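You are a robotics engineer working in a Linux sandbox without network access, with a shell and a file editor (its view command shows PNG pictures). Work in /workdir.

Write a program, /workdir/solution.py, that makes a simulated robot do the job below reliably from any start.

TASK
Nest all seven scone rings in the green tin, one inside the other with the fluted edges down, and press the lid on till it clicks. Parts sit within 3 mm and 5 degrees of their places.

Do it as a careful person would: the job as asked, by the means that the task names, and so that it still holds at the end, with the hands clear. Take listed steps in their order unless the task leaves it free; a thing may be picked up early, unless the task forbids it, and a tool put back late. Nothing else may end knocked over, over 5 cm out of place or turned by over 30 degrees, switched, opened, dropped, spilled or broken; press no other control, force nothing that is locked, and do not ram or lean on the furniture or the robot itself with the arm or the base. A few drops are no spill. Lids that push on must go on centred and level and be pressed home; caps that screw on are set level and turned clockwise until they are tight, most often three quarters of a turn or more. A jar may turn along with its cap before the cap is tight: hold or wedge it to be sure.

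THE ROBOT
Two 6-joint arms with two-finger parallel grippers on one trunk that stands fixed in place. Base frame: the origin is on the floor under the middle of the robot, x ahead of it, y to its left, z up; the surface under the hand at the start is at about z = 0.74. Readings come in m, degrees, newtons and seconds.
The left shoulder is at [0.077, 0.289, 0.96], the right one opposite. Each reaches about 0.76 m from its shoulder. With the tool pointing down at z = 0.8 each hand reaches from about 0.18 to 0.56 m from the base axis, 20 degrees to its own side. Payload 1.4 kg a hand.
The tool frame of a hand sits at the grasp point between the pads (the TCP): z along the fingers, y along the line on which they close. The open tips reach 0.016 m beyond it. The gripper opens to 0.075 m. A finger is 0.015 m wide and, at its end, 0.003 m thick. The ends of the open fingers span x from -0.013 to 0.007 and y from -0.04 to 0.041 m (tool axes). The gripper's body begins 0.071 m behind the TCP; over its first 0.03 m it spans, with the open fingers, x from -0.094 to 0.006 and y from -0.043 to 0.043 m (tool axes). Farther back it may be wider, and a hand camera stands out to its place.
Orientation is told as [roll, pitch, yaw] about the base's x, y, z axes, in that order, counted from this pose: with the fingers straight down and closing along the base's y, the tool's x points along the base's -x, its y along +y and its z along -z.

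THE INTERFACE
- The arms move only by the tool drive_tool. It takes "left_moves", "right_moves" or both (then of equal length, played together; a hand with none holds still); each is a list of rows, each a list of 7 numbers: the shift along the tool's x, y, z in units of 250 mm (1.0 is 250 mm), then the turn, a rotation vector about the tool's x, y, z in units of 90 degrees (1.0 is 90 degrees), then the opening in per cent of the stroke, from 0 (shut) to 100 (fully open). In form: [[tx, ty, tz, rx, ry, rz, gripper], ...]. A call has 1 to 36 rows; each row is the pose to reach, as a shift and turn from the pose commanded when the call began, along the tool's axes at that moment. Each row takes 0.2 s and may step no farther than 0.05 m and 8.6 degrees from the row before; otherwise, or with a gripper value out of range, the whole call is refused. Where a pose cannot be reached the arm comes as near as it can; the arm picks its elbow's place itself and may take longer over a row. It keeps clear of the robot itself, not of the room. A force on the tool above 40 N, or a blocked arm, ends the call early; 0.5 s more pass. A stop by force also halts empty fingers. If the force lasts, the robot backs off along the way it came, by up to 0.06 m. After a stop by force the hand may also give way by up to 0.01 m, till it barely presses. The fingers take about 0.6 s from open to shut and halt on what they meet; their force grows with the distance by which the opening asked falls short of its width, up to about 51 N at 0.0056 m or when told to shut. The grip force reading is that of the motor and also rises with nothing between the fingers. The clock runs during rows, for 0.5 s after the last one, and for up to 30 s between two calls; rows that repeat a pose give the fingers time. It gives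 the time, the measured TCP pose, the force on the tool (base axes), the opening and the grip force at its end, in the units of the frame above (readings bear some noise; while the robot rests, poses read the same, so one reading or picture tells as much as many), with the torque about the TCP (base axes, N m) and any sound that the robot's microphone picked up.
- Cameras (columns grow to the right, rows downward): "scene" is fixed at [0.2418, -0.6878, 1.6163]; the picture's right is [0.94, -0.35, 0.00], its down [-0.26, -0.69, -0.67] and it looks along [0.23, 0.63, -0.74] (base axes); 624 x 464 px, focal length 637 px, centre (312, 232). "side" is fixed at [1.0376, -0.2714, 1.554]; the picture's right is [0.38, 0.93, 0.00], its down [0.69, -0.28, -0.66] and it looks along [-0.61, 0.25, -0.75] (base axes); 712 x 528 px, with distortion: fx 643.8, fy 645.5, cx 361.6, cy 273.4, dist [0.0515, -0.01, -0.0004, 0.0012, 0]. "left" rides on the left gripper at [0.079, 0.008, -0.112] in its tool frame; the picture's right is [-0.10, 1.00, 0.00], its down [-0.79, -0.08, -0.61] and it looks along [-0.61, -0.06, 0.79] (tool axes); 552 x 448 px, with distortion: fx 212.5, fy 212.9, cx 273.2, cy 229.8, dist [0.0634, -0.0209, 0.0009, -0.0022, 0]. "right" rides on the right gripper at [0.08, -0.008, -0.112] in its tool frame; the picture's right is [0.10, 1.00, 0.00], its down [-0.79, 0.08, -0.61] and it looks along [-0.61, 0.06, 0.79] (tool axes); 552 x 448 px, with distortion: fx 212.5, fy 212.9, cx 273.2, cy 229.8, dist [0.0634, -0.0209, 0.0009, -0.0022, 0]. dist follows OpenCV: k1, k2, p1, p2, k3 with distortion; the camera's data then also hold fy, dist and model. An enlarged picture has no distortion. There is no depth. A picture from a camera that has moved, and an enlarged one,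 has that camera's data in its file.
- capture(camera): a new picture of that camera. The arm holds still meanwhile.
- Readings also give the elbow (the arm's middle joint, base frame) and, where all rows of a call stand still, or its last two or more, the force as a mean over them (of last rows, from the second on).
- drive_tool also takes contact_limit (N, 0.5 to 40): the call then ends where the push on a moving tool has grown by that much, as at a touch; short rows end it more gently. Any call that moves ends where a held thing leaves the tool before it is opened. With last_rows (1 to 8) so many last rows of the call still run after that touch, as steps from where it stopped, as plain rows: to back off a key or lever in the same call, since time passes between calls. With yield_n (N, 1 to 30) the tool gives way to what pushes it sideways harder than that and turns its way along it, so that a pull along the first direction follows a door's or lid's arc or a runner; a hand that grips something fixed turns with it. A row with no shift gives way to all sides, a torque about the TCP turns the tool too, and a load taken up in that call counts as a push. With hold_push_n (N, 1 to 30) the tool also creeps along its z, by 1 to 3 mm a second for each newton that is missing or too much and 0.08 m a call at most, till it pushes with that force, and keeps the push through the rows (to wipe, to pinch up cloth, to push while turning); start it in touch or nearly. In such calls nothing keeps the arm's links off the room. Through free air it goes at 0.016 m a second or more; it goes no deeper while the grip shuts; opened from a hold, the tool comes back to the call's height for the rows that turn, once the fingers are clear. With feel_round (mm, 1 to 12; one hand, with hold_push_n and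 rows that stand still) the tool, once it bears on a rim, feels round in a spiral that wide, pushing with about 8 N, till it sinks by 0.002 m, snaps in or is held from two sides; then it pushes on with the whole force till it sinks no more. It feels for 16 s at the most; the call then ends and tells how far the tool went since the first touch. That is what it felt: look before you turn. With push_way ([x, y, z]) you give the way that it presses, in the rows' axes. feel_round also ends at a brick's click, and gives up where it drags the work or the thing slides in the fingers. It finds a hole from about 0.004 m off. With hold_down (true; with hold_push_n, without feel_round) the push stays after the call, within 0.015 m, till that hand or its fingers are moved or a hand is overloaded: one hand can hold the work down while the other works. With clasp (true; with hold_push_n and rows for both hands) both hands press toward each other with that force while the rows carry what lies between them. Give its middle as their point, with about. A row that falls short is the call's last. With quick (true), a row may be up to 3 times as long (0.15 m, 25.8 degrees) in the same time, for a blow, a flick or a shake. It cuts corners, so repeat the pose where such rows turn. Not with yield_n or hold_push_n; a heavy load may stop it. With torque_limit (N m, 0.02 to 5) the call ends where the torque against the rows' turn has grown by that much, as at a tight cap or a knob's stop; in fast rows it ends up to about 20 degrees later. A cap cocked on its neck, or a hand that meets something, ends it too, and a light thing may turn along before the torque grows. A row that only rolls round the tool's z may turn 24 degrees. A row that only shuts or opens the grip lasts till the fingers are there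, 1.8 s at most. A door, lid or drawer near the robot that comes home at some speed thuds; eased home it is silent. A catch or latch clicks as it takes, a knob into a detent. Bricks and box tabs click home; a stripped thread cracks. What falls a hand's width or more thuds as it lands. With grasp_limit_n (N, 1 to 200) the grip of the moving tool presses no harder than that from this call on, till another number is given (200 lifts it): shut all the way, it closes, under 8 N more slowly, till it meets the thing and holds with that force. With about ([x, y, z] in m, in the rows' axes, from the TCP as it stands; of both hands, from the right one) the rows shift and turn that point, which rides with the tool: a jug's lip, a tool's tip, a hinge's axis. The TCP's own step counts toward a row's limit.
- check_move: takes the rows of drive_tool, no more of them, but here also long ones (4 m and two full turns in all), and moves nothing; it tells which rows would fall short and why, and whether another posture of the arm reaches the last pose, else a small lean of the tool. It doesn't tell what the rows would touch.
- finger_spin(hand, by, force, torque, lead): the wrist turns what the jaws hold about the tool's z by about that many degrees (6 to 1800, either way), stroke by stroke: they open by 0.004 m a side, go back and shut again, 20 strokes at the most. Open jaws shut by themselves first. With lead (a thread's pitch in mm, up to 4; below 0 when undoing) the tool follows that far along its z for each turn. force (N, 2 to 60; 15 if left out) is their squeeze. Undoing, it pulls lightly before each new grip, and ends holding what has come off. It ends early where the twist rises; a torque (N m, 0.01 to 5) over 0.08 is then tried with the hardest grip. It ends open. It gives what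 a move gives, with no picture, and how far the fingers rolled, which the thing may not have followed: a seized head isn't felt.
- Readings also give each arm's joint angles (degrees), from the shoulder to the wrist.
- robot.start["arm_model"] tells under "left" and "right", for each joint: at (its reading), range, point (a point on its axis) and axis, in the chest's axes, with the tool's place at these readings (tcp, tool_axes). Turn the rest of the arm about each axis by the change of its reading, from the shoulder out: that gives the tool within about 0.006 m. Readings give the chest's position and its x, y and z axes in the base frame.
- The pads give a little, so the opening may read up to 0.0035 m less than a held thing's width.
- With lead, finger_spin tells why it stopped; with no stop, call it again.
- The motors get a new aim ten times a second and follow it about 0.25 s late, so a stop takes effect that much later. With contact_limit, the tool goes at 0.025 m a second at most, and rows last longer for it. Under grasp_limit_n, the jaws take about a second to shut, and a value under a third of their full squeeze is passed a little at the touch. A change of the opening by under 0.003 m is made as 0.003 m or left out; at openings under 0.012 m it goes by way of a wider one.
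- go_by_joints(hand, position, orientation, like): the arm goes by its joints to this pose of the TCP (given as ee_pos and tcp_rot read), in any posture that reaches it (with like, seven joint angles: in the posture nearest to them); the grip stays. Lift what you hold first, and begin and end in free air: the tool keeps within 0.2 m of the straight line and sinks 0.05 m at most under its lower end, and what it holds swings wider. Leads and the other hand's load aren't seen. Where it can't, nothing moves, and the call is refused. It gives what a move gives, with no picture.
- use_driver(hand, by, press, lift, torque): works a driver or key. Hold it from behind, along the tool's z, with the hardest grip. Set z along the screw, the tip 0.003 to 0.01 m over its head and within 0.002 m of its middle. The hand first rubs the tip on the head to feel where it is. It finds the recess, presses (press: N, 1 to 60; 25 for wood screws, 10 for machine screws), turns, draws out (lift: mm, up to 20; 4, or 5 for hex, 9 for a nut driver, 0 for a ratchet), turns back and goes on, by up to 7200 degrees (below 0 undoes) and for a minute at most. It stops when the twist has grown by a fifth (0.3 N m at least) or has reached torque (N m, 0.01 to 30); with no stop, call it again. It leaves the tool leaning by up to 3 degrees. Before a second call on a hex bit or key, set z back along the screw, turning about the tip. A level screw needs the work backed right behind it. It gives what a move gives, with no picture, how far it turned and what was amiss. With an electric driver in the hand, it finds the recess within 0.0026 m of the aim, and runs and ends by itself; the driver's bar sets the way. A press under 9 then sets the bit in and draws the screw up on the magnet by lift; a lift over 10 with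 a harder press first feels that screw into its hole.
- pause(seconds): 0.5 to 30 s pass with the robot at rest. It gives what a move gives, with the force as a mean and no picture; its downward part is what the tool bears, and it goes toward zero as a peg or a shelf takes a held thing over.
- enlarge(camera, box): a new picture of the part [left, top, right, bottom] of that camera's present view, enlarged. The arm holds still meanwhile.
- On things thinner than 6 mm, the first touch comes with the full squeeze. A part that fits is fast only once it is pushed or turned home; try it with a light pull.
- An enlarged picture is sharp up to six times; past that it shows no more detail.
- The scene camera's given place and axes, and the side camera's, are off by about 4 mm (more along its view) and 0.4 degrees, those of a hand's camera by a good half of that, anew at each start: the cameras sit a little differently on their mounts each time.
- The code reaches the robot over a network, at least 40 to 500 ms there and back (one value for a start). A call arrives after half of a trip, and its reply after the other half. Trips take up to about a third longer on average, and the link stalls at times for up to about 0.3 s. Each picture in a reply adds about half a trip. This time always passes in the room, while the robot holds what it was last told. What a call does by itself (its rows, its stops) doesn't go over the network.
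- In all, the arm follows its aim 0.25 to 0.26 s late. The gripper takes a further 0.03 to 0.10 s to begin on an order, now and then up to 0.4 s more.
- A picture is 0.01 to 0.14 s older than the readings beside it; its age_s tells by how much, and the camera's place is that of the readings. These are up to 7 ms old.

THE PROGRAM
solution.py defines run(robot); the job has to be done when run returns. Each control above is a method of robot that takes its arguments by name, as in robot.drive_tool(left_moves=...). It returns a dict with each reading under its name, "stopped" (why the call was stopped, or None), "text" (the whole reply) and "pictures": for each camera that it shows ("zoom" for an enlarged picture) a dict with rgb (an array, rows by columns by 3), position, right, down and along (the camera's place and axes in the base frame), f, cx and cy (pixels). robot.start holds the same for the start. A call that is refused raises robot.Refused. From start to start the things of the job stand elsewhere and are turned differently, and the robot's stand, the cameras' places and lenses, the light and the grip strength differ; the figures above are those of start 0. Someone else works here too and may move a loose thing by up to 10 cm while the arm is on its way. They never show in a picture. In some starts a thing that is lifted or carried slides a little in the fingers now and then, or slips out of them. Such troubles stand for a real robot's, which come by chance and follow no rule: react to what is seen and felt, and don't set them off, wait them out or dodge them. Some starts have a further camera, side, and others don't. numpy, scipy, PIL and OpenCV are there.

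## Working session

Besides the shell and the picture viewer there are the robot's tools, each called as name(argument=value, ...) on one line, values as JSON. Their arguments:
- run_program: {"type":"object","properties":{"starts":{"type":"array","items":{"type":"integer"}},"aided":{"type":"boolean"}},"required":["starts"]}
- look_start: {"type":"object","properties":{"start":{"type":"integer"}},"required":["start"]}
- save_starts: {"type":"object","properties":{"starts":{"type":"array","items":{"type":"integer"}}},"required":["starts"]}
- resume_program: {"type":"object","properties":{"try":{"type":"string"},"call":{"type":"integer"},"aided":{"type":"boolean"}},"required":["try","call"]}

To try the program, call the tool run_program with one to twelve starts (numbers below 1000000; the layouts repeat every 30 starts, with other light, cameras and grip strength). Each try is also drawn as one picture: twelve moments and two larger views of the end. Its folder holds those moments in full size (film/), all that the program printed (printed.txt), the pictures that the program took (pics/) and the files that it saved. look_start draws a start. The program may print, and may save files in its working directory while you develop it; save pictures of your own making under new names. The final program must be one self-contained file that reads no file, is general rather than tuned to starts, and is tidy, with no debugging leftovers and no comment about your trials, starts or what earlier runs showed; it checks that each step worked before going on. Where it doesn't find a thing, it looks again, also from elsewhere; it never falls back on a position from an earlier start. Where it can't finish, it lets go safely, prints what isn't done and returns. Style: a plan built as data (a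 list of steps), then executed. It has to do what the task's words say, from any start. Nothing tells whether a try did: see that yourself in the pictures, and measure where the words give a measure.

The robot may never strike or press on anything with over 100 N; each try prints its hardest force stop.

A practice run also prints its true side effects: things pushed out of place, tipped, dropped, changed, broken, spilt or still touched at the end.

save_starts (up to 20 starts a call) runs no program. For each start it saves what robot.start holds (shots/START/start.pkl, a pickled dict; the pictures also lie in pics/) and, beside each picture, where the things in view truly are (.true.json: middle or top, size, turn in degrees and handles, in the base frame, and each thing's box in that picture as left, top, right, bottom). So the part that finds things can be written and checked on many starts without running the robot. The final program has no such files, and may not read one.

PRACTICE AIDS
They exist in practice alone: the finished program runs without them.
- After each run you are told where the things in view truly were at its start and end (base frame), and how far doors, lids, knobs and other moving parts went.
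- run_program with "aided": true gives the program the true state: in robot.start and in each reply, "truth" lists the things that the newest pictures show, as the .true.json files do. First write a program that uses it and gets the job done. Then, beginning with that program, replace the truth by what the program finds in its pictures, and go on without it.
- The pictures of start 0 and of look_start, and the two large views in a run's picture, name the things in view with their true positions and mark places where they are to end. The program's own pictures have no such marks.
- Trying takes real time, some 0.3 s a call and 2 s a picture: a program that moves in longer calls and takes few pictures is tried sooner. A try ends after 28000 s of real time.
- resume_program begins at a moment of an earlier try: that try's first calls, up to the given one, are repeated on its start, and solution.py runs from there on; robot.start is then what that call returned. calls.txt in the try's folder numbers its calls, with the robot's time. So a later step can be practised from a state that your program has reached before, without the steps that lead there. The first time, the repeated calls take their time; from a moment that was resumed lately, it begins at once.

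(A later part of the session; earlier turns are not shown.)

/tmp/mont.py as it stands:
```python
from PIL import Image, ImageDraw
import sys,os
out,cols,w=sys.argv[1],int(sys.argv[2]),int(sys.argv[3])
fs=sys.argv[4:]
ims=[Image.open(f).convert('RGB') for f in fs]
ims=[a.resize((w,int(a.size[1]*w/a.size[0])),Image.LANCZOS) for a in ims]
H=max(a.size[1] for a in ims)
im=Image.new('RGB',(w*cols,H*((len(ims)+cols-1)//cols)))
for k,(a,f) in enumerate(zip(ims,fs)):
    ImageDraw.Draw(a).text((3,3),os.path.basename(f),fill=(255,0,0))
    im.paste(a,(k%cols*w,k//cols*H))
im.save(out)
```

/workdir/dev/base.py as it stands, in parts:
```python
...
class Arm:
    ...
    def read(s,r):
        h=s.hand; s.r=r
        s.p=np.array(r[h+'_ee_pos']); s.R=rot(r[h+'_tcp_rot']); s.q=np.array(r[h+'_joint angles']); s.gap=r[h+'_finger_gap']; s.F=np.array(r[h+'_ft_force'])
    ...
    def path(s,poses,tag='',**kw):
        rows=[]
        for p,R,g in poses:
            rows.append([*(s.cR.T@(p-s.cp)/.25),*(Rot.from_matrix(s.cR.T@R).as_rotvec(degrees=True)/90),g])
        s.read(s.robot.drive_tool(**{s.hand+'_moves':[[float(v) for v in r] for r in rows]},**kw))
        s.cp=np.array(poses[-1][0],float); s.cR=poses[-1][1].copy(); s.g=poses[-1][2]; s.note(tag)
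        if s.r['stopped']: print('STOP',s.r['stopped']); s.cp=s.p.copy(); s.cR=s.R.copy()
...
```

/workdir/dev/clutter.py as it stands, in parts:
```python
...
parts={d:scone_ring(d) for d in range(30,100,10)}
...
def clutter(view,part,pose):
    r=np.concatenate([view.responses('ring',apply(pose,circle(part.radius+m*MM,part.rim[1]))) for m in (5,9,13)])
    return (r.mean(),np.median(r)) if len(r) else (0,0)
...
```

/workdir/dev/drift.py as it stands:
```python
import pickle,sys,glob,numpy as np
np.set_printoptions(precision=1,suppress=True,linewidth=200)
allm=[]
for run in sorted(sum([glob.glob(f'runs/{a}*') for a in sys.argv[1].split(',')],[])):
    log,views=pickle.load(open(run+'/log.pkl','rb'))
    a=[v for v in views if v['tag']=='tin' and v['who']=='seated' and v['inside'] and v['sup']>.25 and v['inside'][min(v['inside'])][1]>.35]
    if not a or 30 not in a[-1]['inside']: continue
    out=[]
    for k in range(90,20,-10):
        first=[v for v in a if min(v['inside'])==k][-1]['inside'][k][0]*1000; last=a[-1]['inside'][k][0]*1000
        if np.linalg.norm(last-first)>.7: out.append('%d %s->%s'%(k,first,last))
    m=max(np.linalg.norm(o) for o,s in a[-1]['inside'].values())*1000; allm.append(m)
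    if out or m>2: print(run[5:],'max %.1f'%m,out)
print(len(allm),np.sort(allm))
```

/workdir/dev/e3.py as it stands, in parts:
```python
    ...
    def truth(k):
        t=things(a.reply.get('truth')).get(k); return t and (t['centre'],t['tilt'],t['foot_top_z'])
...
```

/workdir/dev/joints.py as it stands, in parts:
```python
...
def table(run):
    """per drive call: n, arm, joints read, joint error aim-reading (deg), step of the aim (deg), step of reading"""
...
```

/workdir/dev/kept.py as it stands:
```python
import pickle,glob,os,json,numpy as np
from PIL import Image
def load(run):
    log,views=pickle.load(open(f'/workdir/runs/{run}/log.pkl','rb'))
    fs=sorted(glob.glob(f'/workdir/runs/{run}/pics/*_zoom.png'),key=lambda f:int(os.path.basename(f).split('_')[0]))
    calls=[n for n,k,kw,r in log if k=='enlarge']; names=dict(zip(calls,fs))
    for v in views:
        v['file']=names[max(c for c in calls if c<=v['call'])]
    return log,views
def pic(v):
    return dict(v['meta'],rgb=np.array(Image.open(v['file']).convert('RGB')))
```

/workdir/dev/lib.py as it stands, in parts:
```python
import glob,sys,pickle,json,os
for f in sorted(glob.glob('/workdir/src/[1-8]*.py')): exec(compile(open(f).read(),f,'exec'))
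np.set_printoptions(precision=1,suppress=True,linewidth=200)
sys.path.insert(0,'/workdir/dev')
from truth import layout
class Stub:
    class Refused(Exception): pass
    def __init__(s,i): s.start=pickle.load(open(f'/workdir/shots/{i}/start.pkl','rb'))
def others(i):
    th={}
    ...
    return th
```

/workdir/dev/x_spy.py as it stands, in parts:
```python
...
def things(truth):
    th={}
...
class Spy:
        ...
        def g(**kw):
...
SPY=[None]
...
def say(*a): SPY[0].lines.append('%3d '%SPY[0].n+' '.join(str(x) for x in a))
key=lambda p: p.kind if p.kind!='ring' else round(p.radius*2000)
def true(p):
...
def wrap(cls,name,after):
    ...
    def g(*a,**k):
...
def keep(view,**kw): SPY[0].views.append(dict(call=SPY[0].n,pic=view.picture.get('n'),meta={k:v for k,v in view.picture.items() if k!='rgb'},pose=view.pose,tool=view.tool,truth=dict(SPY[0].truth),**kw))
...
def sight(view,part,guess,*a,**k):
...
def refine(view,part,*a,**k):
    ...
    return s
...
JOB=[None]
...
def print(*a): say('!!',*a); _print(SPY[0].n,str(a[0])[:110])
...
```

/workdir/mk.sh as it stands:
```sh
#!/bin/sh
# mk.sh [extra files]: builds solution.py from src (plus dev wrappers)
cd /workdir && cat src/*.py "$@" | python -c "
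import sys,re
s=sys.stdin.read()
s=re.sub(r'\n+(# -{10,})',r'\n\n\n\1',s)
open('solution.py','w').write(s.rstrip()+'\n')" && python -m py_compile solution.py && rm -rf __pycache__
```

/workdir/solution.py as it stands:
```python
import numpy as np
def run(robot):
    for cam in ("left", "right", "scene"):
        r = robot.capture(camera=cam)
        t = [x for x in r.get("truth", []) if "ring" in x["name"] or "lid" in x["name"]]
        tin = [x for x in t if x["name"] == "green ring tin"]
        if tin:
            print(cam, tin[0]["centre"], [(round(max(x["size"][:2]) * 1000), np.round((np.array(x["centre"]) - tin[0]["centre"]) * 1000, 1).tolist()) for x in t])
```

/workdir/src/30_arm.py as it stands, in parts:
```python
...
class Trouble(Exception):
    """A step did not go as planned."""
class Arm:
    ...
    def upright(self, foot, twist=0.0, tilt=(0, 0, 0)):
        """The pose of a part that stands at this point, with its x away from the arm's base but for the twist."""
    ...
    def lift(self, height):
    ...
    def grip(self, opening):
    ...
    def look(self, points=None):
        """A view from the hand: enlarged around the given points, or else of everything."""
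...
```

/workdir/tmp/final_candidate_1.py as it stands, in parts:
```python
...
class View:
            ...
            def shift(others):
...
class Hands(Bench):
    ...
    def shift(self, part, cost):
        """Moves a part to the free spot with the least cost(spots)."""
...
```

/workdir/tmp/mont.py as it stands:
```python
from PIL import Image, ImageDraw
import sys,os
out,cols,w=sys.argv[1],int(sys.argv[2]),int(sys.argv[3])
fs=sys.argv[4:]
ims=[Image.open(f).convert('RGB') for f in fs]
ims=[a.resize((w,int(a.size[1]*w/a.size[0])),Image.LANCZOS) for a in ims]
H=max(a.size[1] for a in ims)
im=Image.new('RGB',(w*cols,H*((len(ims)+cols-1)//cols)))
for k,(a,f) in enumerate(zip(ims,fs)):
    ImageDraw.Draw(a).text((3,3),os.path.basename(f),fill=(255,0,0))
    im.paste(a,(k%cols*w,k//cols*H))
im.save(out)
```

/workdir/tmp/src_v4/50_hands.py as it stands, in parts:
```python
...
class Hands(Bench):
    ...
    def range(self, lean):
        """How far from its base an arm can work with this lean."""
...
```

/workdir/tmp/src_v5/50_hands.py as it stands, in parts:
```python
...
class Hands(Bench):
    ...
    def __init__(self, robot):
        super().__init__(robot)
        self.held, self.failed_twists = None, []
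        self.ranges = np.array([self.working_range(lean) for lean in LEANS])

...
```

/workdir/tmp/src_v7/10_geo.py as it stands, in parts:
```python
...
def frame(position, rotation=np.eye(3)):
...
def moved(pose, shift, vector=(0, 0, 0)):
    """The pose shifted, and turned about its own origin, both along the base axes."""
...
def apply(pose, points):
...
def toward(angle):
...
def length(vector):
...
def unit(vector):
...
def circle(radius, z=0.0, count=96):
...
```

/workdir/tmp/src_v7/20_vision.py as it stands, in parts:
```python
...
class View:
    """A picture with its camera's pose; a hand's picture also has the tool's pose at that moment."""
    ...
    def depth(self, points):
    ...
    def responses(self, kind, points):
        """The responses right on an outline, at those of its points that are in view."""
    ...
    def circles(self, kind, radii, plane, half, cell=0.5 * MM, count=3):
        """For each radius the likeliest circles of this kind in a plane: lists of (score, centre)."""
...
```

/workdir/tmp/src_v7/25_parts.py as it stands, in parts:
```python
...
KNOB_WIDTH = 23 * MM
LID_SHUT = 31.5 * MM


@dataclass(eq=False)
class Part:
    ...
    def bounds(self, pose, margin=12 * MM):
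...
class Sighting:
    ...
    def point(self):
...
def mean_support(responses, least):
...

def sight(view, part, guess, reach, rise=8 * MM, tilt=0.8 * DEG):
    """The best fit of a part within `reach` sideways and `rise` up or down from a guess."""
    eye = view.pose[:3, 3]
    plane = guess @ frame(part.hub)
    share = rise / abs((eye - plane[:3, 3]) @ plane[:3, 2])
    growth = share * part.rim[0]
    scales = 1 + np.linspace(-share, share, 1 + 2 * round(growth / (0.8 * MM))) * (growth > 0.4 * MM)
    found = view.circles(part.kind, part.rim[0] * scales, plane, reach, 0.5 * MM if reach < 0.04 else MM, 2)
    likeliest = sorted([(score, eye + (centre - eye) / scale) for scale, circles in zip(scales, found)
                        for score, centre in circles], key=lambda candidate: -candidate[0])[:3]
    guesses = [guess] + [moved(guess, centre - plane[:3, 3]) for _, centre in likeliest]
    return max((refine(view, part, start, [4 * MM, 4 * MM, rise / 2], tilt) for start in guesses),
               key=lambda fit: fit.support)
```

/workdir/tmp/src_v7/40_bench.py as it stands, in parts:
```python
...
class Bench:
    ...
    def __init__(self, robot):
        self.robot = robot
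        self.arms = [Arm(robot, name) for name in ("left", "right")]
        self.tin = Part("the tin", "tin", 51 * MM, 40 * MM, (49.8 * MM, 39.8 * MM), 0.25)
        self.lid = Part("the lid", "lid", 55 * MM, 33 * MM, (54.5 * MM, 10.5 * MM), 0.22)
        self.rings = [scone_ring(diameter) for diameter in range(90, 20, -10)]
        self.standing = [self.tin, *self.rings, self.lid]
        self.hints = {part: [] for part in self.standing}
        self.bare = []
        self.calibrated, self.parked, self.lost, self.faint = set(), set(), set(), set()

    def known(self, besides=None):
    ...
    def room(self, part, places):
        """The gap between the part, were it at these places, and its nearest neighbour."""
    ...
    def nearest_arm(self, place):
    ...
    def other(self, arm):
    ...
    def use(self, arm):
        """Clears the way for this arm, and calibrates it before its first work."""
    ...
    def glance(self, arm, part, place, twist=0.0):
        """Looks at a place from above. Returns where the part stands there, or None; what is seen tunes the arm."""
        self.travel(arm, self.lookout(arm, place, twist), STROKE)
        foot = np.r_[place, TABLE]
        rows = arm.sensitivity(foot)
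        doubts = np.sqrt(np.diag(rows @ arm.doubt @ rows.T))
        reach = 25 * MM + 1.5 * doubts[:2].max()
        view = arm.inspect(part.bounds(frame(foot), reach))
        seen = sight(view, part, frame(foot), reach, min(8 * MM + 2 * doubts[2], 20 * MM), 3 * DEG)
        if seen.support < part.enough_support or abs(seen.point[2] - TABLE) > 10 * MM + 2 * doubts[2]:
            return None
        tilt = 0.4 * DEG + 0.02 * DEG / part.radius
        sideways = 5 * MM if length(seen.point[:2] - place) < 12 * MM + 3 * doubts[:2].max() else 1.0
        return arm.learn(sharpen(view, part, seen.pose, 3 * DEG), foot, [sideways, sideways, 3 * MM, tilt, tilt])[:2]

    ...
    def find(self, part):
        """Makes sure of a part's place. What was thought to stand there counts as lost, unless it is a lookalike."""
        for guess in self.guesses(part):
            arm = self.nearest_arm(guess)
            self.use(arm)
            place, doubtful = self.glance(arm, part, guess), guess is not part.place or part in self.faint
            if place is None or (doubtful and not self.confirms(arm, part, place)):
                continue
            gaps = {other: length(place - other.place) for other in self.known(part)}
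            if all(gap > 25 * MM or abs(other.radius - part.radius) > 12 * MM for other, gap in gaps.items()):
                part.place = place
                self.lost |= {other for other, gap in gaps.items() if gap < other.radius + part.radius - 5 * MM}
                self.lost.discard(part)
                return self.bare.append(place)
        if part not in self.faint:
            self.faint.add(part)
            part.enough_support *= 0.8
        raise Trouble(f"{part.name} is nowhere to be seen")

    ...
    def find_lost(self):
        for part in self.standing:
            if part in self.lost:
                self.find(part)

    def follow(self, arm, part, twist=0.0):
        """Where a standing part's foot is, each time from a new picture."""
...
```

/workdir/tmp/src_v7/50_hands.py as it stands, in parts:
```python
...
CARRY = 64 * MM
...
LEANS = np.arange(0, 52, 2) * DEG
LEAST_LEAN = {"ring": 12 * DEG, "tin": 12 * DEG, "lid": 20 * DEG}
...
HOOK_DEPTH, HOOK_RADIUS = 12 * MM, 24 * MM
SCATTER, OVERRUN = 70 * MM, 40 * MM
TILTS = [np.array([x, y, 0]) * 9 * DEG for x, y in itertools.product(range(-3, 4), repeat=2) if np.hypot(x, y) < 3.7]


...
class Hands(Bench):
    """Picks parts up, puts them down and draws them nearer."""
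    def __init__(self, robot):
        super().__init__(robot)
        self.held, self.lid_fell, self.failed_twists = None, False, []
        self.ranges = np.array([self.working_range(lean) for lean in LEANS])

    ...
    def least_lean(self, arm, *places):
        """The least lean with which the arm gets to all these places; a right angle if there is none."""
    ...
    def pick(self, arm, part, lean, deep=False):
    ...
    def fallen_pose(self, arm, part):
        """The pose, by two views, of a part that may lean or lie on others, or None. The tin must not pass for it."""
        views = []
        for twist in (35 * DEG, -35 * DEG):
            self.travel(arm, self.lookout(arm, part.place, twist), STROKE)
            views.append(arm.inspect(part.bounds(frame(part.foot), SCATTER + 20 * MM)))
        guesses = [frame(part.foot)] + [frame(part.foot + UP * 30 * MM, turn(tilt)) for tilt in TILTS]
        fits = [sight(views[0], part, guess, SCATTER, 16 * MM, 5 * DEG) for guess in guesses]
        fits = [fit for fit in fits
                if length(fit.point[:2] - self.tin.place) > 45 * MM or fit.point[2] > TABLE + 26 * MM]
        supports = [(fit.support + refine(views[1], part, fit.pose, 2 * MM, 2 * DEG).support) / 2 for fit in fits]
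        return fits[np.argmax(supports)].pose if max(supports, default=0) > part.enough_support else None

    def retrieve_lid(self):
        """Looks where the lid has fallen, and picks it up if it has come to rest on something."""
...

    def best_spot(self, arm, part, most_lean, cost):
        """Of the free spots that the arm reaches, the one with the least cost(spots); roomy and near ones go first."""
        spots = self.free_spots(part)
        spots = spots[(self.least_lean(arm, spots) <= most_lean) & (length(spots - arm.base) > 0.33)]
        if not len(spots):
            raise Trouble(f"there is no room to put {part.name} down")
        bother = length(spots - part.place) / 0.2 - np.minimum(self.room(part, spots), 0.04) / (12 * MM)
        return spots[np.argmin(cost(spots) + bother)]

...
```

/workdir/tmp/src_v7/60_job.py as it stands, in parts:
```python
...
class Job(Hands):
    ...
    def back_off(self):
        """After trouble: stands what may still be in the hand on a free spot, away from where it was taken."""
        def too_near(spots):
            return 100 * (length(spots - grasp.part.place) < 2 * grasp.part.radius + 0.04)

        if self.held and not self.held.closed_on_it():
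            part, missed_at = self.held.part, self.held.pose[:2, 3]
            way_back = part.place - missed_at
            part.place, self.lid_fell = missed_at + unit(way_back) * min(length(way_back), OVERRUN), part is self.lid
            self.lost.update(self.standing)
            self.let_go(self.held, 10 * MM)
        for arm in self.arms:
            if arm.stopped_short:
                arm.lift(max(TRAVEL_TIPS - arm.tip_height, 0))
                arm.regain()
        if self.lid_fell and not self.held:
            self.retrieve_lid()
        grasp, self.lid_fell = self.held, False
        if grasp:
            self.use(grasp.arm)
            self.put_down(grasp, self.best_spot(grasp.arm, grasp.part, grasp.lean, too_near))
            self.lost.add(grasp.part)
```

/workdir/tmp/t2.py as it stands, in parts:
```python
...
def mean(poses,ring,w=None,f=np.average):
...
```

resume_program(try="041_start209", call=649, aided=true)

```text
start 209: the program ran to its end; ended at 815 s after 3 calls; force stops 0; side effects: ring is still touched; picture: runs/042_start209/film.png
truly, at the start (base frame, m): green ring tin middle [0.48, -0.076, 0.76], turned -91.0 degrees; fluted scone ring middle [0.598, -0.082, 0.756], turned -103.0 degrees; fluted scone ring middle [0.551, 0.014, 0.756], turned 100.0 degrees; fluted scone ring middle [0.441, -0.196, 0.756], turned -72.0 degrees; fluted scone ring middle [0.561, 0.173, 0.756], turned 130.0 degrees; fluted scone ring middle [0.545, -0.2, 0.756], turned -121.0 degrees; fluted scone ring middle [0.337, -0.082, 0.756], turned -70.0 degrees; fluted scone ring middle [0.534, -0.33, 0.756], turned -80.0 degrees; green tin lid middle [0.403, 0.218, 0.757], turned -177.0 degrees; spare oven door middle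 [0.497, -0.623, 0.78], turned -90.0 degrees; black pivot nut middle [0.421, -0.732, 0.797], turned -90.0 degrees; brass keeper nut middle [0.389, -0.782, 0.8], turned -90.0 degrees; latch keeper middle [0.421, -0.782, 0.784], turned -90.0 degrees; brass keeper nut middle [0.453, -0.782, 0.8], turned -90.0 degrees; new latch middle [0.421, -0.788, 0.799], turned -90.0 degrees
truly, at the end (base frame, m): green ring tin middle [0.352, 0.046, 0.76], turned -67.0 degrees; fluted scone ring middle [0.352, 0.046, 0.76], turned -77.0 degrees; fluted scone ring middle [0.352, 0.046, 0.76], turned 90.0 degrees; fluted scone ring middle [0.351, 0.046, 0.76], turned -40.0 degrees; fluted scone ring middle [0.35, 0.047, 0.76], turned 100.0 degrees; fluted scone ring middle [0.353, 0.046, 0.76], turned -81.0 degrees; fluted scone ring middle [0.352, 0.046, 0.76], turned -54.0 degrees; fluted scone ring middle [0.352, 0.046, 0.76], turned -26.0 degrees; green tin lid middle [0.403, 0.218, 0.757], turned -177.0 degrees; spare oven door middle [0.497, -0.623, 0.78], turned -90.0 degrees; black pivot nut middle [0.421, -0.732, 0.797], turned -90.0 degrees; leaflet middle [0.772, -0.036, 0.873], turned -91.0 degrees; brass keeper nut middle [0.389, -0.782, 0.8], turned -90.0 degrees
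left [0.352, 0.046, 0.76] [(102, [0.0, 0.0, 0.0]), (30, [0.0, 0.0, 0.0]), (40, [0.0, 0.0, 0.0]), (50, [-1.0, 0.0, 0.0]), (60, [-2.0, 1.0, 0.0]), (70, [1.0, 0.0, 0.0]), (80, [0.0, 0.0, 0.0]), (90, [0.0, 0.0, 0.0]), (110, [51.0, 172.0, -3.0])]
right [0.352, 0.046, 0.76] [(102, [0.0, 0.0, 0.0]), (30, [0.0, 0.0, 0.0]), (40, [0.0, 0.0, 0.0]), (50, [-1.0, 0.0, 0.0]), (60, [-2.0, 1.0, 0.0]), (70, [1.0, 0.0, 0.0]), (80, [0.0, 0.0, 0.0]), (90, [0.0, 0.0, 0.0]), (110, [51.0, 172.0, -3.0])]
scene [0.352, 0.046, 0.76] [(102, [0.0, 0.0, 0.0]), (30, [0.0, 0.0, 0.0]), (40, [0.0, 0.0, 0.0]), (50, [-1.0, 0.0, 0.0]), (60, [-2.0, 1.0, 0.0]), (70, [1.0, 0.0, 0.0]), (80, [0.0, 0.0, 0.0]), (90, [0.0, 0.0, 0.0]), (110, [51.0, 172.0, -3.0])]
```

```bash
cd /workdir; cp tmp/final_candidate_1.py solution.py; cat > dev/snap.py <<'EOF'
import pickle,glob,sys,numpy as np
np.set_printoptions(precision=1,suppress=True,linewidth=220,sign=' ')
A=[]
for run in sorted(sum([glob.glob(f'runs/{a}*') for a in sys.argv[1].split(',')],[])):
    try: log,views=pickle.load(open(run+'/log.pkl','rb')); st=pickle.load(open(run+'/steers.pkl','rb'))
    except Exception: continue
    snap=[n for n,k,kw,r in log if 'snap' in str(r.get('heard'))]
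    if not snap: continue
    n=snap[-1]; b=[v for v in views if v['call']<n and v.get('held')=='lid'][-1]; a=[v for v in views if v['call']>n]
    if not a: continue
    a=a[0]; Z=b['Z']; shift=(np.array(a['truth']['tin']['centre'])-b['truth']['tin']['centre'])@Z*1000
    S=[s for s in st if b['call']<s['call']<=n]
    A.append([*shift[:2],*b['mid'][:2],*b['err'][:2],*S[0]['miss'][:2],*S[-1]['miss'][:2],S[-1]['push']])
    if len(sys.argv)>2: print(run[5:8],run[-3:],S[0]['arm'][0],'r %.2f'%S[0]['r'],'shift',shift[:2],'mid',b['mid'][:2],'err',b['err'][:2],'miss0',S[0]['miss'],'last',S[-1]['miss'],S[-1]['push'])
A=np.array(A); np.set_printoptions(precision=2); print(len(A)); print('mean',A.mean(0)); print('sd  ',A.std(0)); print(np.sort(np.hypot(A[:,0],A[:,1])).round(1))
for ax in (0,1):
    X=np.c_[A[:,4+ax],A[:,6+ax],A[:,8+ax],np.ones(len(A))]; c=np.linalg.lstsq(X,A[:,ax],rcond=None)[0]; print(ax,c,(A[:,ax]-X@c).std())
EOF
python3 dev/snap.py 031,033,036,039,040 | tail -12;  python3 dev/snap.py 036 v | head -12
```

```text
42
mean [-0.24  0.02  0.06  0.06 -0.33 -0.03 -0.06 -0.1  -4.52 -0.2  21.55]
sd   [ 1.23  0.59  0.46  0.42  0.51  0.41  0.47  0.41  1.67  0.88  2.78]
[ 0.   0.   0.   0.   0.   0.   0.   0.   0.   0.   0.   0.   0.   0.   0.   0.   1.   1.   1.   1.   1.   1.   1.   1.   1.4  1.4  1.4  1.4  1.4  1.4  1.4  1.4  1.4  2.   2.   2.2  2.2  2.2  2.2  2.8  3.   3.2]
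0 [-0.88  0.53  0.03 -0.37] 1.122788386661924
1 [-0.44 -0.05 -0.15 -0.03] 0.5509370462561014
036 171 l r 0.45 shift [ 2.2 -0.2] mid [-0.9 -0.4] err [-0.9 -0.4] miss0 [-0.7  0.3  1.7] last [-7.3  0.3 -6.8] 25
036 172 l r 0.44 shift [ 0.2 -1. ] mid [-0.4  0.2] err [-0.4  0.2] miss0 [-0.3 -0.5  1. ] last [-3.8 -1.1 -3.9] 20
036 173 r r 0.44 shift [ 0.7 -1.2] mid [-0.5 -0.4] err [-0.2  0.5] miss0 [ 0.6 -0.3  1.1] last [-4.8 -0.4 -5.1] 25
036 174 l r 0.43 shift [-2.9 -0.7] mid [ 0.4 -0.1] err [-0.5 -0.4] miss0 [ 0.3 -0.1  1. ] last [-3.3  0.5 -4.3] 20
036 175 l r 0.44 shift [-2.1  0.7] mid [-0.7  0. ] err [ 0.   0.7] miss0 [ 0.9 -0.1  0.8] last [-1.8 -0.2 -2.6] 15
036 176 l r 0.40 shift [-2.9  1.2] mid [-0.1  0.1] err [-0.1  0.1] miss0 [ 0.  -1.   1.4] last [-4.2 -1.6 -3.7] 20
036 177 r r 0.46 shift [ 0.  0.] mid [ 0.3 -0.3] err [-0.6  0.2] miss0 [-0.9 -0.   0.5] last [-3.9 -0.4 -3. ] 20
036 178 l r 0.28 shift [ 0.9 -0.4] mid [-0.3 -0.1] err [-0.7 -1. ] miss0 [-0.5  0.2  0.5] last [-3.8  1.3 -2.6] 20
036 179 l r 0.38 shift [ 0.  0.] mid [ 0.1  0.4] err [-0.7 -0.3] miss0 [-0.1 -0.1  0.7] last [-4.4 -0.8 -3.7] 20
036 180 l r 0.43 shift [ 0.  0.] mid [ 0.4  0.4] err [-0.4 -0.2] miss0 [ 0.1 -0.   0.8] last [-4.2 -0.4 -4.1] 20
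036 181 l r 0.44 shift [-1.4 -0.2] mid [-0.2 -0.2] err [ 0.4  0.6] miss0 [-0.6 -0.2  0.8] last [-3.9 -0.3 -3.9] 20
036 182 l r 0.42 shift [ 0.  0.] mid [-0.   0.1] err [-0.   0.1] miss0 [ 0.2  0.3  0.4] last [-2.9  1.1 -3.4] 20
```

```bash
cd /workdir; python3 dev/drift.py 033,036,039,040 | cut -c1-200 | tail -22; grep -c NUDGED runs/036*/trace.txt | cut -d: -f2 | tr '\n' ' '; grep -h NUDGED runs/036*/trace.txt | head -20; grep -E "press|tin sup.*mid|cross" runs/036_start176/trace.txt | tail -14 | cut -c1-150
```

```text
033_start118 max 1.8 ['50 [0.3 0.4]->[ 0.2 -0.6]', '40 [0.2 0.7]->[1.7 0.3]']
033_start128 max 1.8 ['80 [1.2 0.1]->[-0.1 -0.5]', '60 [0.9 0.2]->[-1.6 -0.6]', '50 [0.5 0.6]->[ 0.7 -0.8]', '40 [0.8 0.3]->[-0.6  0.9]']
033_start138 max 1.1 ['60 [-0.  -0.5]->[-0.2  0.4]', '50 [ 0.2 -0.2]->[-1.  -0.4]', '40 [-0.2  0.5]->[0.6 0.3]']
033_start154 max 1.6 ['90 [0.8 0.7]->[-0.3  0.6]', '40 [0.6 0.1]->[-0.4 -1.5]']
033_start158 max 1.9 ['80 [ 0.2 -0.6]->[ 1.9 -0.4]', '50 [-0.6  0.1]->[-1.6 -0.8]', '40 [-0.5  0.2]->[-0.2  1. ]']
036_start174 max 1.4 ['60 [-0.7  0. ]->[ 0. -0.]', '40 [-0.1  0.8]->[ 0.9 -0.4]']
036_start175 max 1.5 ['90 [-0.3 -0.2]->[-0.8 -0.8]', '40 [-0.4  0.5]->[-1.3 -0.7]']
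036_start179 max 1.1 ['80 [ 0.5 -0.6]->[0.4 0.3]']
036_start181 max 1.2 ['80 [ 0.9 -0.5]->[ 0.4 -1.1]']
039_start183 max 1.3 ['70 [1.1 0.3]->[ 0.2 -0.4]']
039_start185 max 1.2 ['40 [0.2 0.8]->[-0.3  0.1]']
039_start188 max 1.7 ['90 [-0.4 -0.6]->[-1.2 -0.5]']
040_start196 max 0.9 ['50 [ 0.4 -0.1]->[-0.4 -0. ]']
39 [0.7 0.8 0.9 1.  1.  1.  1.  1.  1.  1.1 1.1 1.1 1.1 1.1 1.1 1.1 1.1 1.2 1.2 1.2 1.2 1.2 1.2 1.3 1.3 1.4 1.4 1.4 1.4 1.4 1.5 1.6 1.7 1.7 1.7 1.8 1.8 1.9 1.9]
4 1 1 3 2 3 3 0 2 1 4 3 208 NUDGED 90 [-0.5  0.5] [0. 1.]
454 NUDGED 50 [ 0.3 -0.6] [ 1. -1.]
514 NUDGED 40 [-0.2  0.9] [0. 1.]
576 NUDGED 30 [0.2 0.3] [1. 0.]
532 NUDGED 30 [0.2 0.2] [ 0. -1.]
444 NUDGED 30 [0.7 0.3] [1. 0.]
491 NUDGED 40 [-0.1  0.8] [0. 1.]
583 NUDGED 40 [ 0.9 -0.3] [1. 0.]
598 NUDGED 30 [0.3 0.3] [1. 0.]
200 NUDGED 80 [ 0.5 -0.3] [ 1. -1.]
477 NUDGED 30 [0.2 0.1] [0. 0.]
158 NUDGED 90 [-0.2 -0.5] [ 0. -1.]
297 NUDGED 70 [-0.6  0.3] [0. 0.]
492 NUDGED 30 [0.8 0.5] [1. 0.]
217 NUDGED 80 [0.3 0.5] [0. 0.]
478 NUDGED 30 [-1.9 -1.5] [-2. -1.]
501 NUDGED 30 [0.3 0.7] [0. 0.]
161 NUDGED 90 [ 0.5 -0.7] [ 0. -1.]
276 NUDGED 70 [0.8 0.6] [1. 1.]
242 NUDGED 70 [ 0.5 -0.4] [1. 0.]
467   tin sup 0.48 z 4.8 mid [ 0.  -0.1 14.6] err [ 0.5  0.8 -0.4] tilt [ 0.5 -0.1] 1 F [-1.3 -2.   0.1]
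468     cross left tin 0.52 held 0.55 by [-0. -0.  0.] err [ 0.5  0.8 -0.4]
511   tin sup 0.41 z 0.1 mid [ 0.4  2.5 96.3] err [-2.1 -0.5 -0.2] tilt [0.3 0.1] 1 F [ 1.2 -1.3 -2.8]
513     cross right tin 0.48 held 0.34 by [ 0.9 -0.  -0.8] err [-1.2 -0.5 -1. ]
515   tin sup 0.46 z 0.2 mid [-1.6 -0.  64.9] err [-0.   0.1 -0.6] tilt [ 0.2 -0. ] 1 F [0.7 0.3 0.5]
516     cross right tin 0.50 held 0.33 by [-0.2  0.   0.1] err [-0.2  0.1 -0.5]
518   tin sup 0.44 z 0.5 mid [-0.4 -0.4 50.5] err [-0.3 -0.3 -0. ] tilt [ 0.4 -0. ] 1 F [0.9 1.2 0.2]
519     cross right tin 0.49 held 0.34 by [ 0.1 -0.  -0.1] err [-0.2 -0.3 -0.2]
521   tin sup 0.45 z 0.4 mid [ 0.   0.1 43.8] err [ 0.1  0.1 -0.7] tilt [ 0.4 -0. ] 1 F [-0.3 -0.6  2. ]
522     cross right tin 0.51 held 0.22 by [-0.2  0.   0.2] err [-0.1  0.1 -0.6]
524   press 5 miss [-1.1 -0.8  0.5] [-0.5 -0.   0.4] F [ 1.1 -0.8  1.9] None
525   press 10 miss [-1.9 -0.9 -0.8] [-0.5 -0.   0.5] F [ 0.3 -0.1  9.9] None
526   press 15 miss [-2.7 -1.6 -1.5] [-0.5  0.2  0.2] F [ 0.9  0.1 13.2] None
527   press 20 miss [-4.2 -1.6 -3.7] [-0.6  0.7  0.2] F [-1.6 -0.6 18.1] snap
```

```bash
cd /workdir; cat > tmp/o209.py <<'EOF'
exec(open('/workdir/dev/clutter.py').read().split('def one')[0])
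run='041_start209'; calls=[int(l.split()[0]) for l in open(f'runs/{run}/calls.txt') if 'enlarge' in l]
fs=sorted(glob.glob(f'runs/{run}/pics/*_zoom.png'),key=lambda f:int(os.path.basename(f).split('_')[0])); F=dict(zip(calls,fs))
tin=parts['tin']
for c in (606,610,637,639,649):
    p=json.load(open(F[c][:-3]+'json')); p['rgb']=np.array(Image.open(F[c]).convert('RGB')); v=View(p)
    s=sight(v,tin,frame([.352,.046,TABLE]),.04,.02,3*DEG); s=refine(v,tin,s.pose,3*MM,2*DEG); pose=s.pose; inside={}; off=np.zeros(2)
    for k in range(90,20,-10):
        e=parts[k]; plane=moved(pose,np.r_[off,TIN_FLOOR])@frame(e.hub); _,ce=v.circles('ring',[e.rim[0]],plane,4.5*MM)[0][0]; off=off+ce[:2]-plane[:2,3]; inside[e]=off,1*MM
    s=refine(v,tin,pose,2*MM,inside=inside,windows=(1.5,1,.7)); print(c,'%.2f'%s.support,[(o*1000).round(1).tolist() for o,u in s.inside.values()])
print(*[F[c] for c in (649,682,683,685,686,695)])
EOF
python3 tmp/o209.py > tmp/o209.txt; cat tmp/o209.txt; python3 tmp/mont.py tmp/m209.png 3 450 $(tail -1 tmp/o209.txt)
```

```text
606 0.43 [[-0.2, 0.3], [-0.5, 0.3], [0.7, -0.2], [-1.9, 0.4], [-1.1, -0.7], [-0.2, -0.4], [-1.8, -2.3]]
610 0.47 [[0.2, 0.3], [-0.2, 0.4], [1.0, -0.2], [-1.5, 0.8], [-0.7, -0.4], [0.2, -0.2], [-1.6, -2.0]]
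637 0.48 [[0.2, 0.3], [-0.1, 0.4], [1.0, -0.2], [-1.5, 0.8], [-0.7, -0.4], [0.2, -0.1], [-0.3, 2.3]]
639 0.46 [[0.2, 0.2], [-0.2, 0.4], [1.0, -0.1], [-1.5, 0.7], [-0.8, -0.4], [0.2, -0.1], [-0.3, 2.3]]
649 0.43 [[0.2, 0.1], [-0.2, 0.4], [0.9, -0.1], [-1.5, 0.7], [-0.8, -0.4], [0.1, -0.2], [0.8, -0.0]]
runs/041_start209/pics/699_zoom.png runs/041_start209/pics/733_zoom.png runs/041_start209/pics/734_zoom.png runs/041_start209/pics/736_zoom.png runs/041_start209/pics/737_zoom.png runs/041_start209/pics/746_zoom.png
```

View /workdir/tmp/m209.png

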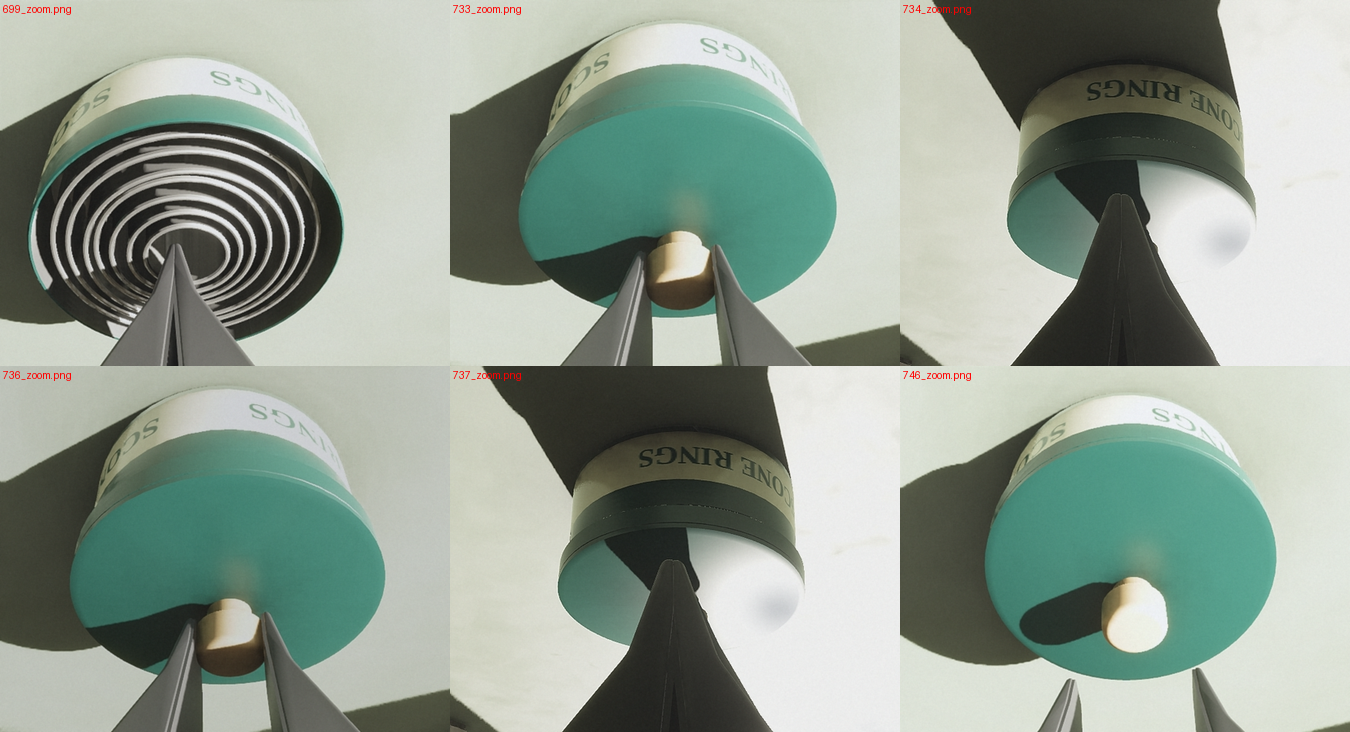

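```bash
cd /workdir; python3 - <<'EOF'
def sub(f,a,b):
    s=open(f).read(); assert s.count(a)==1,(f,a,s.count(a)); open(f,'w').write(s.replace(a,b))
sub('src/25_parts.py','LID_SHUT = 31.5 * MM\n','LID_SHUT = 31.5 * MM\nPLAIN_TABLE = 0.11\n')
sub('src/25_parts.py','''def sight(view, part, guess, reach''','''def credit(view, part, seen):
    """A sighting's support, less what it owes to clutter: among many edges any outline finds some."""
    rounds = [apply(seen.pose, circle(part.radius + margin * MM, part.rim[1])) for margin in (5, 9, 13)]
    clutter = mean_support(np.concatenate([view.responses("ring", points) for points in rounds]), 30)
    return seen.support - 3 * max(clutter - PLAIN_TABLE, 0)


def sight(view, part, guess, reach''')
sub('src/40_bench.py','''        if seen.support < part.enough_support or abs(seen.point[2] - TABLE)''','''        if credit(view, part, seen) < part.enough_support or abs(seen.point[2] - TABLE)''')
sub('src/40_bench.py','''        self.bare = []
''','''        self.bare, self.fallen = [], None
''')
sub('src/40_bench.py','''        if part not in self.faint:
''','''        if part in self.lost:
            self.fallen = part
        if part not in self.faint:
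''')
sub('src/50_hands.py','self.held, self.lid_fell, self.failed_twists = None, False, []','self.held, self.failed_twists = None, []')
s=open('src/50_hands.py').read(); a=s.index('        fits = [fit for fit in fits\n'); b=s.index('    def best_spot')
s=s[:a]+'''        poses = [fit.pose for fit in fits
                 if fit.point[2] - TABLE > (26 if length(fit.point[:2] - self.tin.place) < 45 * MM else -8) * MM]
        credits = [np.mean([credit(view, part, refine(view, part, pose, 2 * MM, 2 * DEG)) for view in views])
                   for pose in poses]
        return poses[np.argmax(credits)] if max(credits, default=0) > part.enough_support else None

    def retrieve(self, part):
        """Looks where a part has fallen, and picks it up unless it stands free on the table."""
        def lean(arm):
            away = axis[:2] @ unit(part.place - arm.base)
            return max(self.least_lean(arm, part.place) + np.arcsin(away), LEAST_LEAN[part.kind])

        self.use(self.nearest_arm(part.place))
        pose = self.fallen_pose(self.nearest_arm(part.place), part)
        if pose is None:
            return
        axis, part.place = pose[:3, 2], pose[:2, 3]
        if pose[2, 3] > TABLE + 12 * MM or axis[2] < np.cos(10 * DEG) or self.room(part, part.place) < -part.radius / 2:
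            part.level, part.tilt = pose[2, 3], unit(np.cross(UP, axis)) * np.arccos(axis[2])
            arm = min(self.arms, key=lambda arm: lean(arm) + length(part.place - arm.base))
            try:
                self.pick(arm, part, min(lean(arm), LEANS[-1]))
            finally:
                part.level, part.tilt = TABLE, (0, 0, 0)

'''+s[b:]
open('src/50_hands.py','w').write(s)
sub('src/60_job.py','part.place, self.lid_fell = missed_at + unit(way_back) * min(length(way_back), OVERRUN), part is self.lid','part.place, self.fallen = missed_at + unit(way_back) * min(length(way_back), OVERRUN), part')
sub('src/60_job.py','''        if self.lid_fell and not self.held:
            self.retrieve_lid()
        grasp, self.lid_fell = self.held, False
''','''        if self.fallen not in (None, self.tin) and not self.held:
            self.retrieve(self.fallen)
        grasp, self.fallen = self.held, None
''')
EOF
sed -n '/def fallen_pose/,/def best_spot/p' src/50_hands.py
```

```text
    def fallen_pose(self, arm, part):
        """The pose, by two views, of a part that may lean or lie on others, or None. The tin must not pass for it."""
        views = []
        for twist in (35 * DEG, -35 * DEG):
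            self.travel(arm, self.lookout(arm, part.place, twist), STROKE)
            views.append(arm.inspect(part.bounds(frame(part.foot), SCATTER + 20 * MM)))
        guesses = [frame(part.foot)] + [frame(part.foot + UP * 30 * MM, turn(tilt)) for tilt in TILTS]
        fits = [sight(views[0], part, guess, SCATTER, 16 * MM, 5 * DEG) for guess in guesses]
        poses = [fit.pose for fit in fits
                 if fit.point[2] - TABLE > (26 if length(fit.point[:2] - self.tin.place) < 45 * MM else -8) * MM]
        credits = [np.mean([credit(view, part, refine(view, part, pose, 2 * MM, 2 * DEG)) for view in views])
                   for pose in poses]
        return poses[np.argmax(credits)] if max(credits, default=0) > part.enough_support else None

    def retrieve(self, part):
        """Looks where a part has fallen, and picks it up unless it stands free on the table."""
        def lean(arm):
            away = axis[:2] @ unit(part.place - arm.base)
            return max(self.least_lean(arm, part.place) + np.arcsin(away), LEAST_LEAN[part.kind])

        self.use(self.nearest_arm(part.place))
        pose = self.fallen_pose(self.nearest_arm(part.place), part)
        if pose is None:
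            return
        axis, part.place = pose[:3, 2], pose[:2, 3]
        if pose[2, 3] > TABLE + 12 * MM or axis[2] < np.cos(10 * DEG) or self.room(part, part.place) < -part.radius / 2:
            part.level, part.tilt = pose[2, 3], unit(np.cross(UP, axis)) * np.arccos(axis[2])
            arm = min(self.arms, key=lambda arm: lean(arm) + length(part.place - arm.base))
            try:
                self.pick(arm, part, min(lean(arm), LEANS[-1]))
            finally:
                part.level, part.tilt = TABLE, (0, 0, 0)

    def best_spot(self, arm, part, most_lean, cost):
```

```bash
cd /workdir; python3 - <<'EOF'
def sub(f,a,b):
    s=open(f).read(); assert s.count(a)==1,(f,a,s.count(a)); open(f,'w').write(s.replace(a,b))
sub('src/50_hands.py','max(credits, default=0) > part.enough_support else','max(credits, default=0) > FALLEN_SUPPORT[part.kind] else')
sub('src/50_hands.py','SCATTER, OVERRUN = 70 * MM, 40 * MM\n','SCATTER, OVERRUN = 70 * MM, 40 * MM\nFALLEN_SUPPORT = {"ring": 0.41, "lid": 0.2}\n')
sub('src/50_hands.py','< -part.radius / 2:','< -20 * MM:')
sub('src/50_hands.py','self.pick(arm, part, min(lean(arm), LEANS[-1]))','self.pick(arm, part, min(lean(arm), LEANS[-1]), deep=True)')
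EOF
cat > dev/x_dropring.py <<'EOF'
# dev: lets rings fall on loose rings, and watches the tin while the lid is pressed
RNG=np.random.default_rng(); DROPS={k:0 for k in ('lid',90,80,70,60,50,40,30)}
for k in RNG.choice([90,80,70,60],2,replace=False,p=[.3,.3,.25,.15]): DROPS[int(k)]=1
_carry=Hands.carry
def carry(job,g,place,height=CARRY):
    k=key(g.part)
    if sys._getframe(1).f_code.co_name!='nest' or not DROPS[k]: return _carry(job,g,place,height)
    DROPS[k]-=1; near=[p for p in job.known(g.part) if p.kind=='ring' and job.least_lean(g.arm,p.place)<=g.lean+4*DEG and p.place[0]>.27]
    if not near: return _carry(job,g,place,height)
    o=min(near,key=lambda p:length(p.place-g.pose[:2,3])+length(p.place-place)); d=RNG.uniform(0,.85)*(o.radius+g.part.radius)
    at=o.place+d*toward(RNG.uniform(0,7)); way=unit(g.pose[:2,3]-at)
    _carry(job,g,at,height); g.arm.grip(g.arm.gap+12*MM)
    g.arm.lift(.03); g.arm.go(moved(g.arm.pose,np.r_[-way*0.03,0])); g.arm.grip(0); g.arm.reply['stopped']='held thing left'
    say('DROP',k,'on',key(o),'at %.0f'%(d*1000)); raise Trouble('dropped')
Hands.carry=carry
_retrieve=Hands.retrieve
def retrieve(job,part):
    n=len(SPY[0].lines); m=len(SPY[0].views); t0=time.process_time()
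    try: _retrieve(job,part)
    finally:
        L=SPY[0].lines[n:]; many=[l for l in L if 'sight <listcomp>' in l or 'sight fallen_pose' in l]; best=sorted(many,key=lambda l:l.split('sup ')[1][:4])[-2:]
        SPY[0].lines[n:]=[l for l in L if l not in many or l in best]
        say('RETRIEVE',key(part),'picked' if job.held else 'left','cpu %.0f'%(time.process_time()-t0))
Hands.retrieve=retrieve
def _fp(r,job,arm,part):
    t=SPY[0].truth.get(key(part),{})
    say('FALLEN',key(part),'true tilt',t.get('tilt'),'z %.0f'%((true(part)[2]-TABLE)*1000-16),*(['none'] if r is None else ['found tilt',r[:2,2]/DEG,'z %.0f err'%((r[2,3]-TABLE)*1000),(apply(r,UP*part.height/2)-true(part))*1000]))
wrap(Hands,'fallen_pose',_fp)
EOF
cat > dev/x_press.py <<'EOF'
# dev: true boxes of the tin and the lid in the watcher's picture during the press
_steer2=Arm.steer
def peek(tag):
    job=JOB[0]; w=job.other(job.held.arm if job.held else peek.arm)
    if tag=='before': peek.arm=job.held.arm; peek.pts=np.vstack([job.tin.bounds(frame(job.tin.foot+UP*z),16*MM) for z in (0,.02)])
    v=w.look(peek.pts); s=v.depth(job.tin.foot)/v.picture['f']*1000; T=SPY[0].log[-1][3].get('truth'); th=things(T)
    keep(v,tag='peek',what=tag,Z=peek.arm.upright(job.tin.foot)[:3,:3],now=th)
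    say('PEEK',tag,*['%s %s %s'%(k,np.array(th[k]['centre'])*1000,th[k].get('box')) for k in ('tin','lid',60) if k in th],'mm/px %.2f'%s)
def steer(arm,goal,point=FINGERTIP,push=0.0):
    shut=sys._getframe(1).f_code.co_name=='shut'
    if shut and not push and not arm.push: peek('before')
    _steer2(arm,goal,point,push)
    if shut: peek('push %d %s'%(push,arm.reply.get('heard')))
Arm.steer=steer
EOF
./mk.sh dev/x_spy.py dev/x_dropring.py dev/x_press.py && cat tmp/lay2.py | head -20; python3 - <<'EOF'
import pickle
log,views=pickle.load(open('/workdir/runs/036_start176/log.pkl','rb'))
r=[r for n,k,kw,r in log if k=='enlarge'][-1]; print([t for t in r['truth']][:3])
EOF
```

```text
import sys; sys.path.insert(0,'dev')
from lib import *
for i in range(30):
    j=Job(Stub(i)); L=layout(i)
    for p in j.standing:
        v=L[p.kind if p.kind!='ring' else round(p.radius*2000)]; p.place=np.array(v['centre'] if isinstance(v,dict) else v)[:2]; j.bare.append(p.place)
    spots=j.free_spots(j.tin); arm=j.nearest_arm(j.tin.place); a0=j.awkwardness(j.tin.place); t0=j.tin.place; out=''
    if a0>=j.awkwardness(spots).min()+3:
        j.tin.place=j.best_spot(arm,j.tin,max(j.lean(arm,j.tin,t0),30*DEG),j.awkwardness); out='-> %s aw %.1f room %.0f'%((j.tin.place*1000).round(),j.awkwardness(j.tin.place),j.room(j.tin,j.tin.place)*1000)
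    print(i,(t0*1000).round(),'aw %.1f best %.1f'%(a0,j.awkwardness(spots).min()),out,'reach',[round(float(length(j.tin.place-a.base)),2) for a in j.arms])
print((j.ranges*1000).round())
[{'name': 'green ring tin', 'centre': [0.329, -0.01, 0.76], 'size': [0.102, 0.102, 0.04], 'yaw': 113.0, 'tilt': 0, 'foot_top_z': [0.74, 0.78]}, {'name': 'fluted scone ring', 'centre': [0.329, -0.01, 0.76], 'size': [0.03, 0.03, 0.032], 'yaw': -29.0, 'tilt': 0, 'foot_top_z': [0.744, 0.776]}, {'name': 'fluted scone ring', 'centre': [0.329, -0.012, 0.76], 'size': [0.04, 0.04, 0.032], 'yaw': -123.0, 'tilt': 0, 'foot_top_z': [0.744, 0.776]}]
```

```bash
cd /workdir; cat > dev/snap2.py <<'EOF'
import pickle,glob,sys,numpy as np
np.set_printoptions(precision=1,suppress=True,linewidth=220,sign=' ')
A=[]; K=range(30,100,10)
def things(truth):
    return {(int(round(max(t['size'][:2])*100))*10 if 'scone' in t['name'] else t['name']):np.array(t['centre']) for t in truth}
for run in sorted(sum([glob.glob(f'runs/{a}*') for a in sys.argv[1].split(',')],[])):
    try: log,views=pickle.load(open(run+'/log.pkl','rb')); st=pickle.load(open(run+'/steers.pkl','rb'))
    except Exception: continue
    snap=[n for n,k,kw,r in log if 'snap' in str(r.get('heard'))]
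    if not snap: continue
    n=snap[-1]; b=[v for v in views if v['call']<n and v.get('held')=='lid'][-1]; Z=b['Z']
    after=[things(r['truth']) for m,k,kw,r in log if m>n and k=='enlarge']
    if not after or not all(k in after[-1] and k in b['truth'] for k in K): continue
    a=after[-1]; tin=(a['green ring tin']-b['truth']['tin']['centre'])@Z*1000; rings=np.mean([a[k]-b['truth'][k]['centre'] for k in K],0)@Z*1000
    rel=np.array([a[k]-a['green ring tin'] for k in K])*1000; S=[s for s in st if b['call']<s['call']<=n]
    A.append([*tin[:2],*rings[:2],*(tin-rings)[:2],*b['err'][:2],*S[0]['miss'][:2],np.hypot(rel[:,0],rel[:,1]).max()])
    if np.hypot(*(tin-rings)[:2])>1.3: print(run[5:8],run[-3:],'tin',tin[:2],'rings',rings[:2],'err',b['err'][:2],'miss0',S[0]['miss'][:2],'max %.1f'%A[-1][-1])
A=np.array(A); np.set_printoptions(precision=2); print(len(A),'tin, rings, tin-rings, err, miss0'); print('mean',A.mean(0)); print('sd  ',A.std(0)); print(np.sort(A[:,-1]).round(1))
for ax in (0,1):
    X=np.c_[A[:,6+ax],A[:,8+ax],np.ones(len(A))]; c=np.linalg.lstsq(X,A[:,4+ax],rcond=None)[0]; print(ax,c,(A[:,4+ax]-X@c).std())
EOF
python3 dev/snap2.py 031,033,036,039,040
```

```text
031 109 tin [ 1.7 -1. ] rings [ 0.3 -0.7] err [-1.6  0.6] miss0 [-0.  -0.4] max 1.4
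031 154 tin [-2.2  0.3] rings [-0.9 -0.1] err [ 0.   0.1] miss0 [-0.5  0.5] max 2.2
031 158 tin [-0.1 -1. ] rings [-0.9  0.1] err [-0.   0.5] miss0 [ 0.3 -0. ] max 2.2
039 192 tin [ 2.  -0.3] rings [ 0.8  0.6] err [-1.6 -0.2] miss0 [ 0.5 -0.5] max 1.4
040 187 tin [-0.1  1.4] rings [ 0.1  0.1] err [-0.6 -0.2] miss0 [-0.3 -0.1] max 2.0
42 tin, rings, tin-rings, err, miss0
mean [-0.24  0.02 -0.34  0.03  0.1  -0.02 -0.33 -0.03 -0.06 -0.1   1.73]
sd   [ 1.23  0.59  1.12  0.39  0.56  0.47  0.51  0.41  0.47  0.41  1.09]
[ 1.   1.   1.   1.   1.   1.4  1.4  1.4  1.4  1.4  1.4  1.4  1.4  1.4  1.4  1.4  1.4  1.4  1.4  1.4  1.4  1.4  1.4  1.4  1.4  1.4  1.4  1.4  1.4  2.   2.   2.   2.   2.   2.2  2.2  2.2  2.2  2.2  2.2  2.2  8.2]
0 [-0.54  0.5  -0.05] 0.43459639269036565
1 [-0.17  0.27  0.01] 0.45518563867149736
```

```bash
cd /workdir; rm dev/x_press.py; ./mk.sh dev/x_spy.py dev/x_dropring.py; python3 tmp/lay2.py | tail -3
```

```text
28 [316. 404.] aw 1.7 best 1.0  reach [0.28, 0.75]
29 [480. -76.] aw 9.2 best 1.0 -> [360.  40.] aw 1.4 room 33 reach [0.4, 0.45]
[467. 475. 482. 491. 500. 507. 516. 525. 533. 542. 551. 560. 568. 577. 586. 595. 604. 612. 621. 630. 637. 646. 655. 662. 670. 677.]
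```

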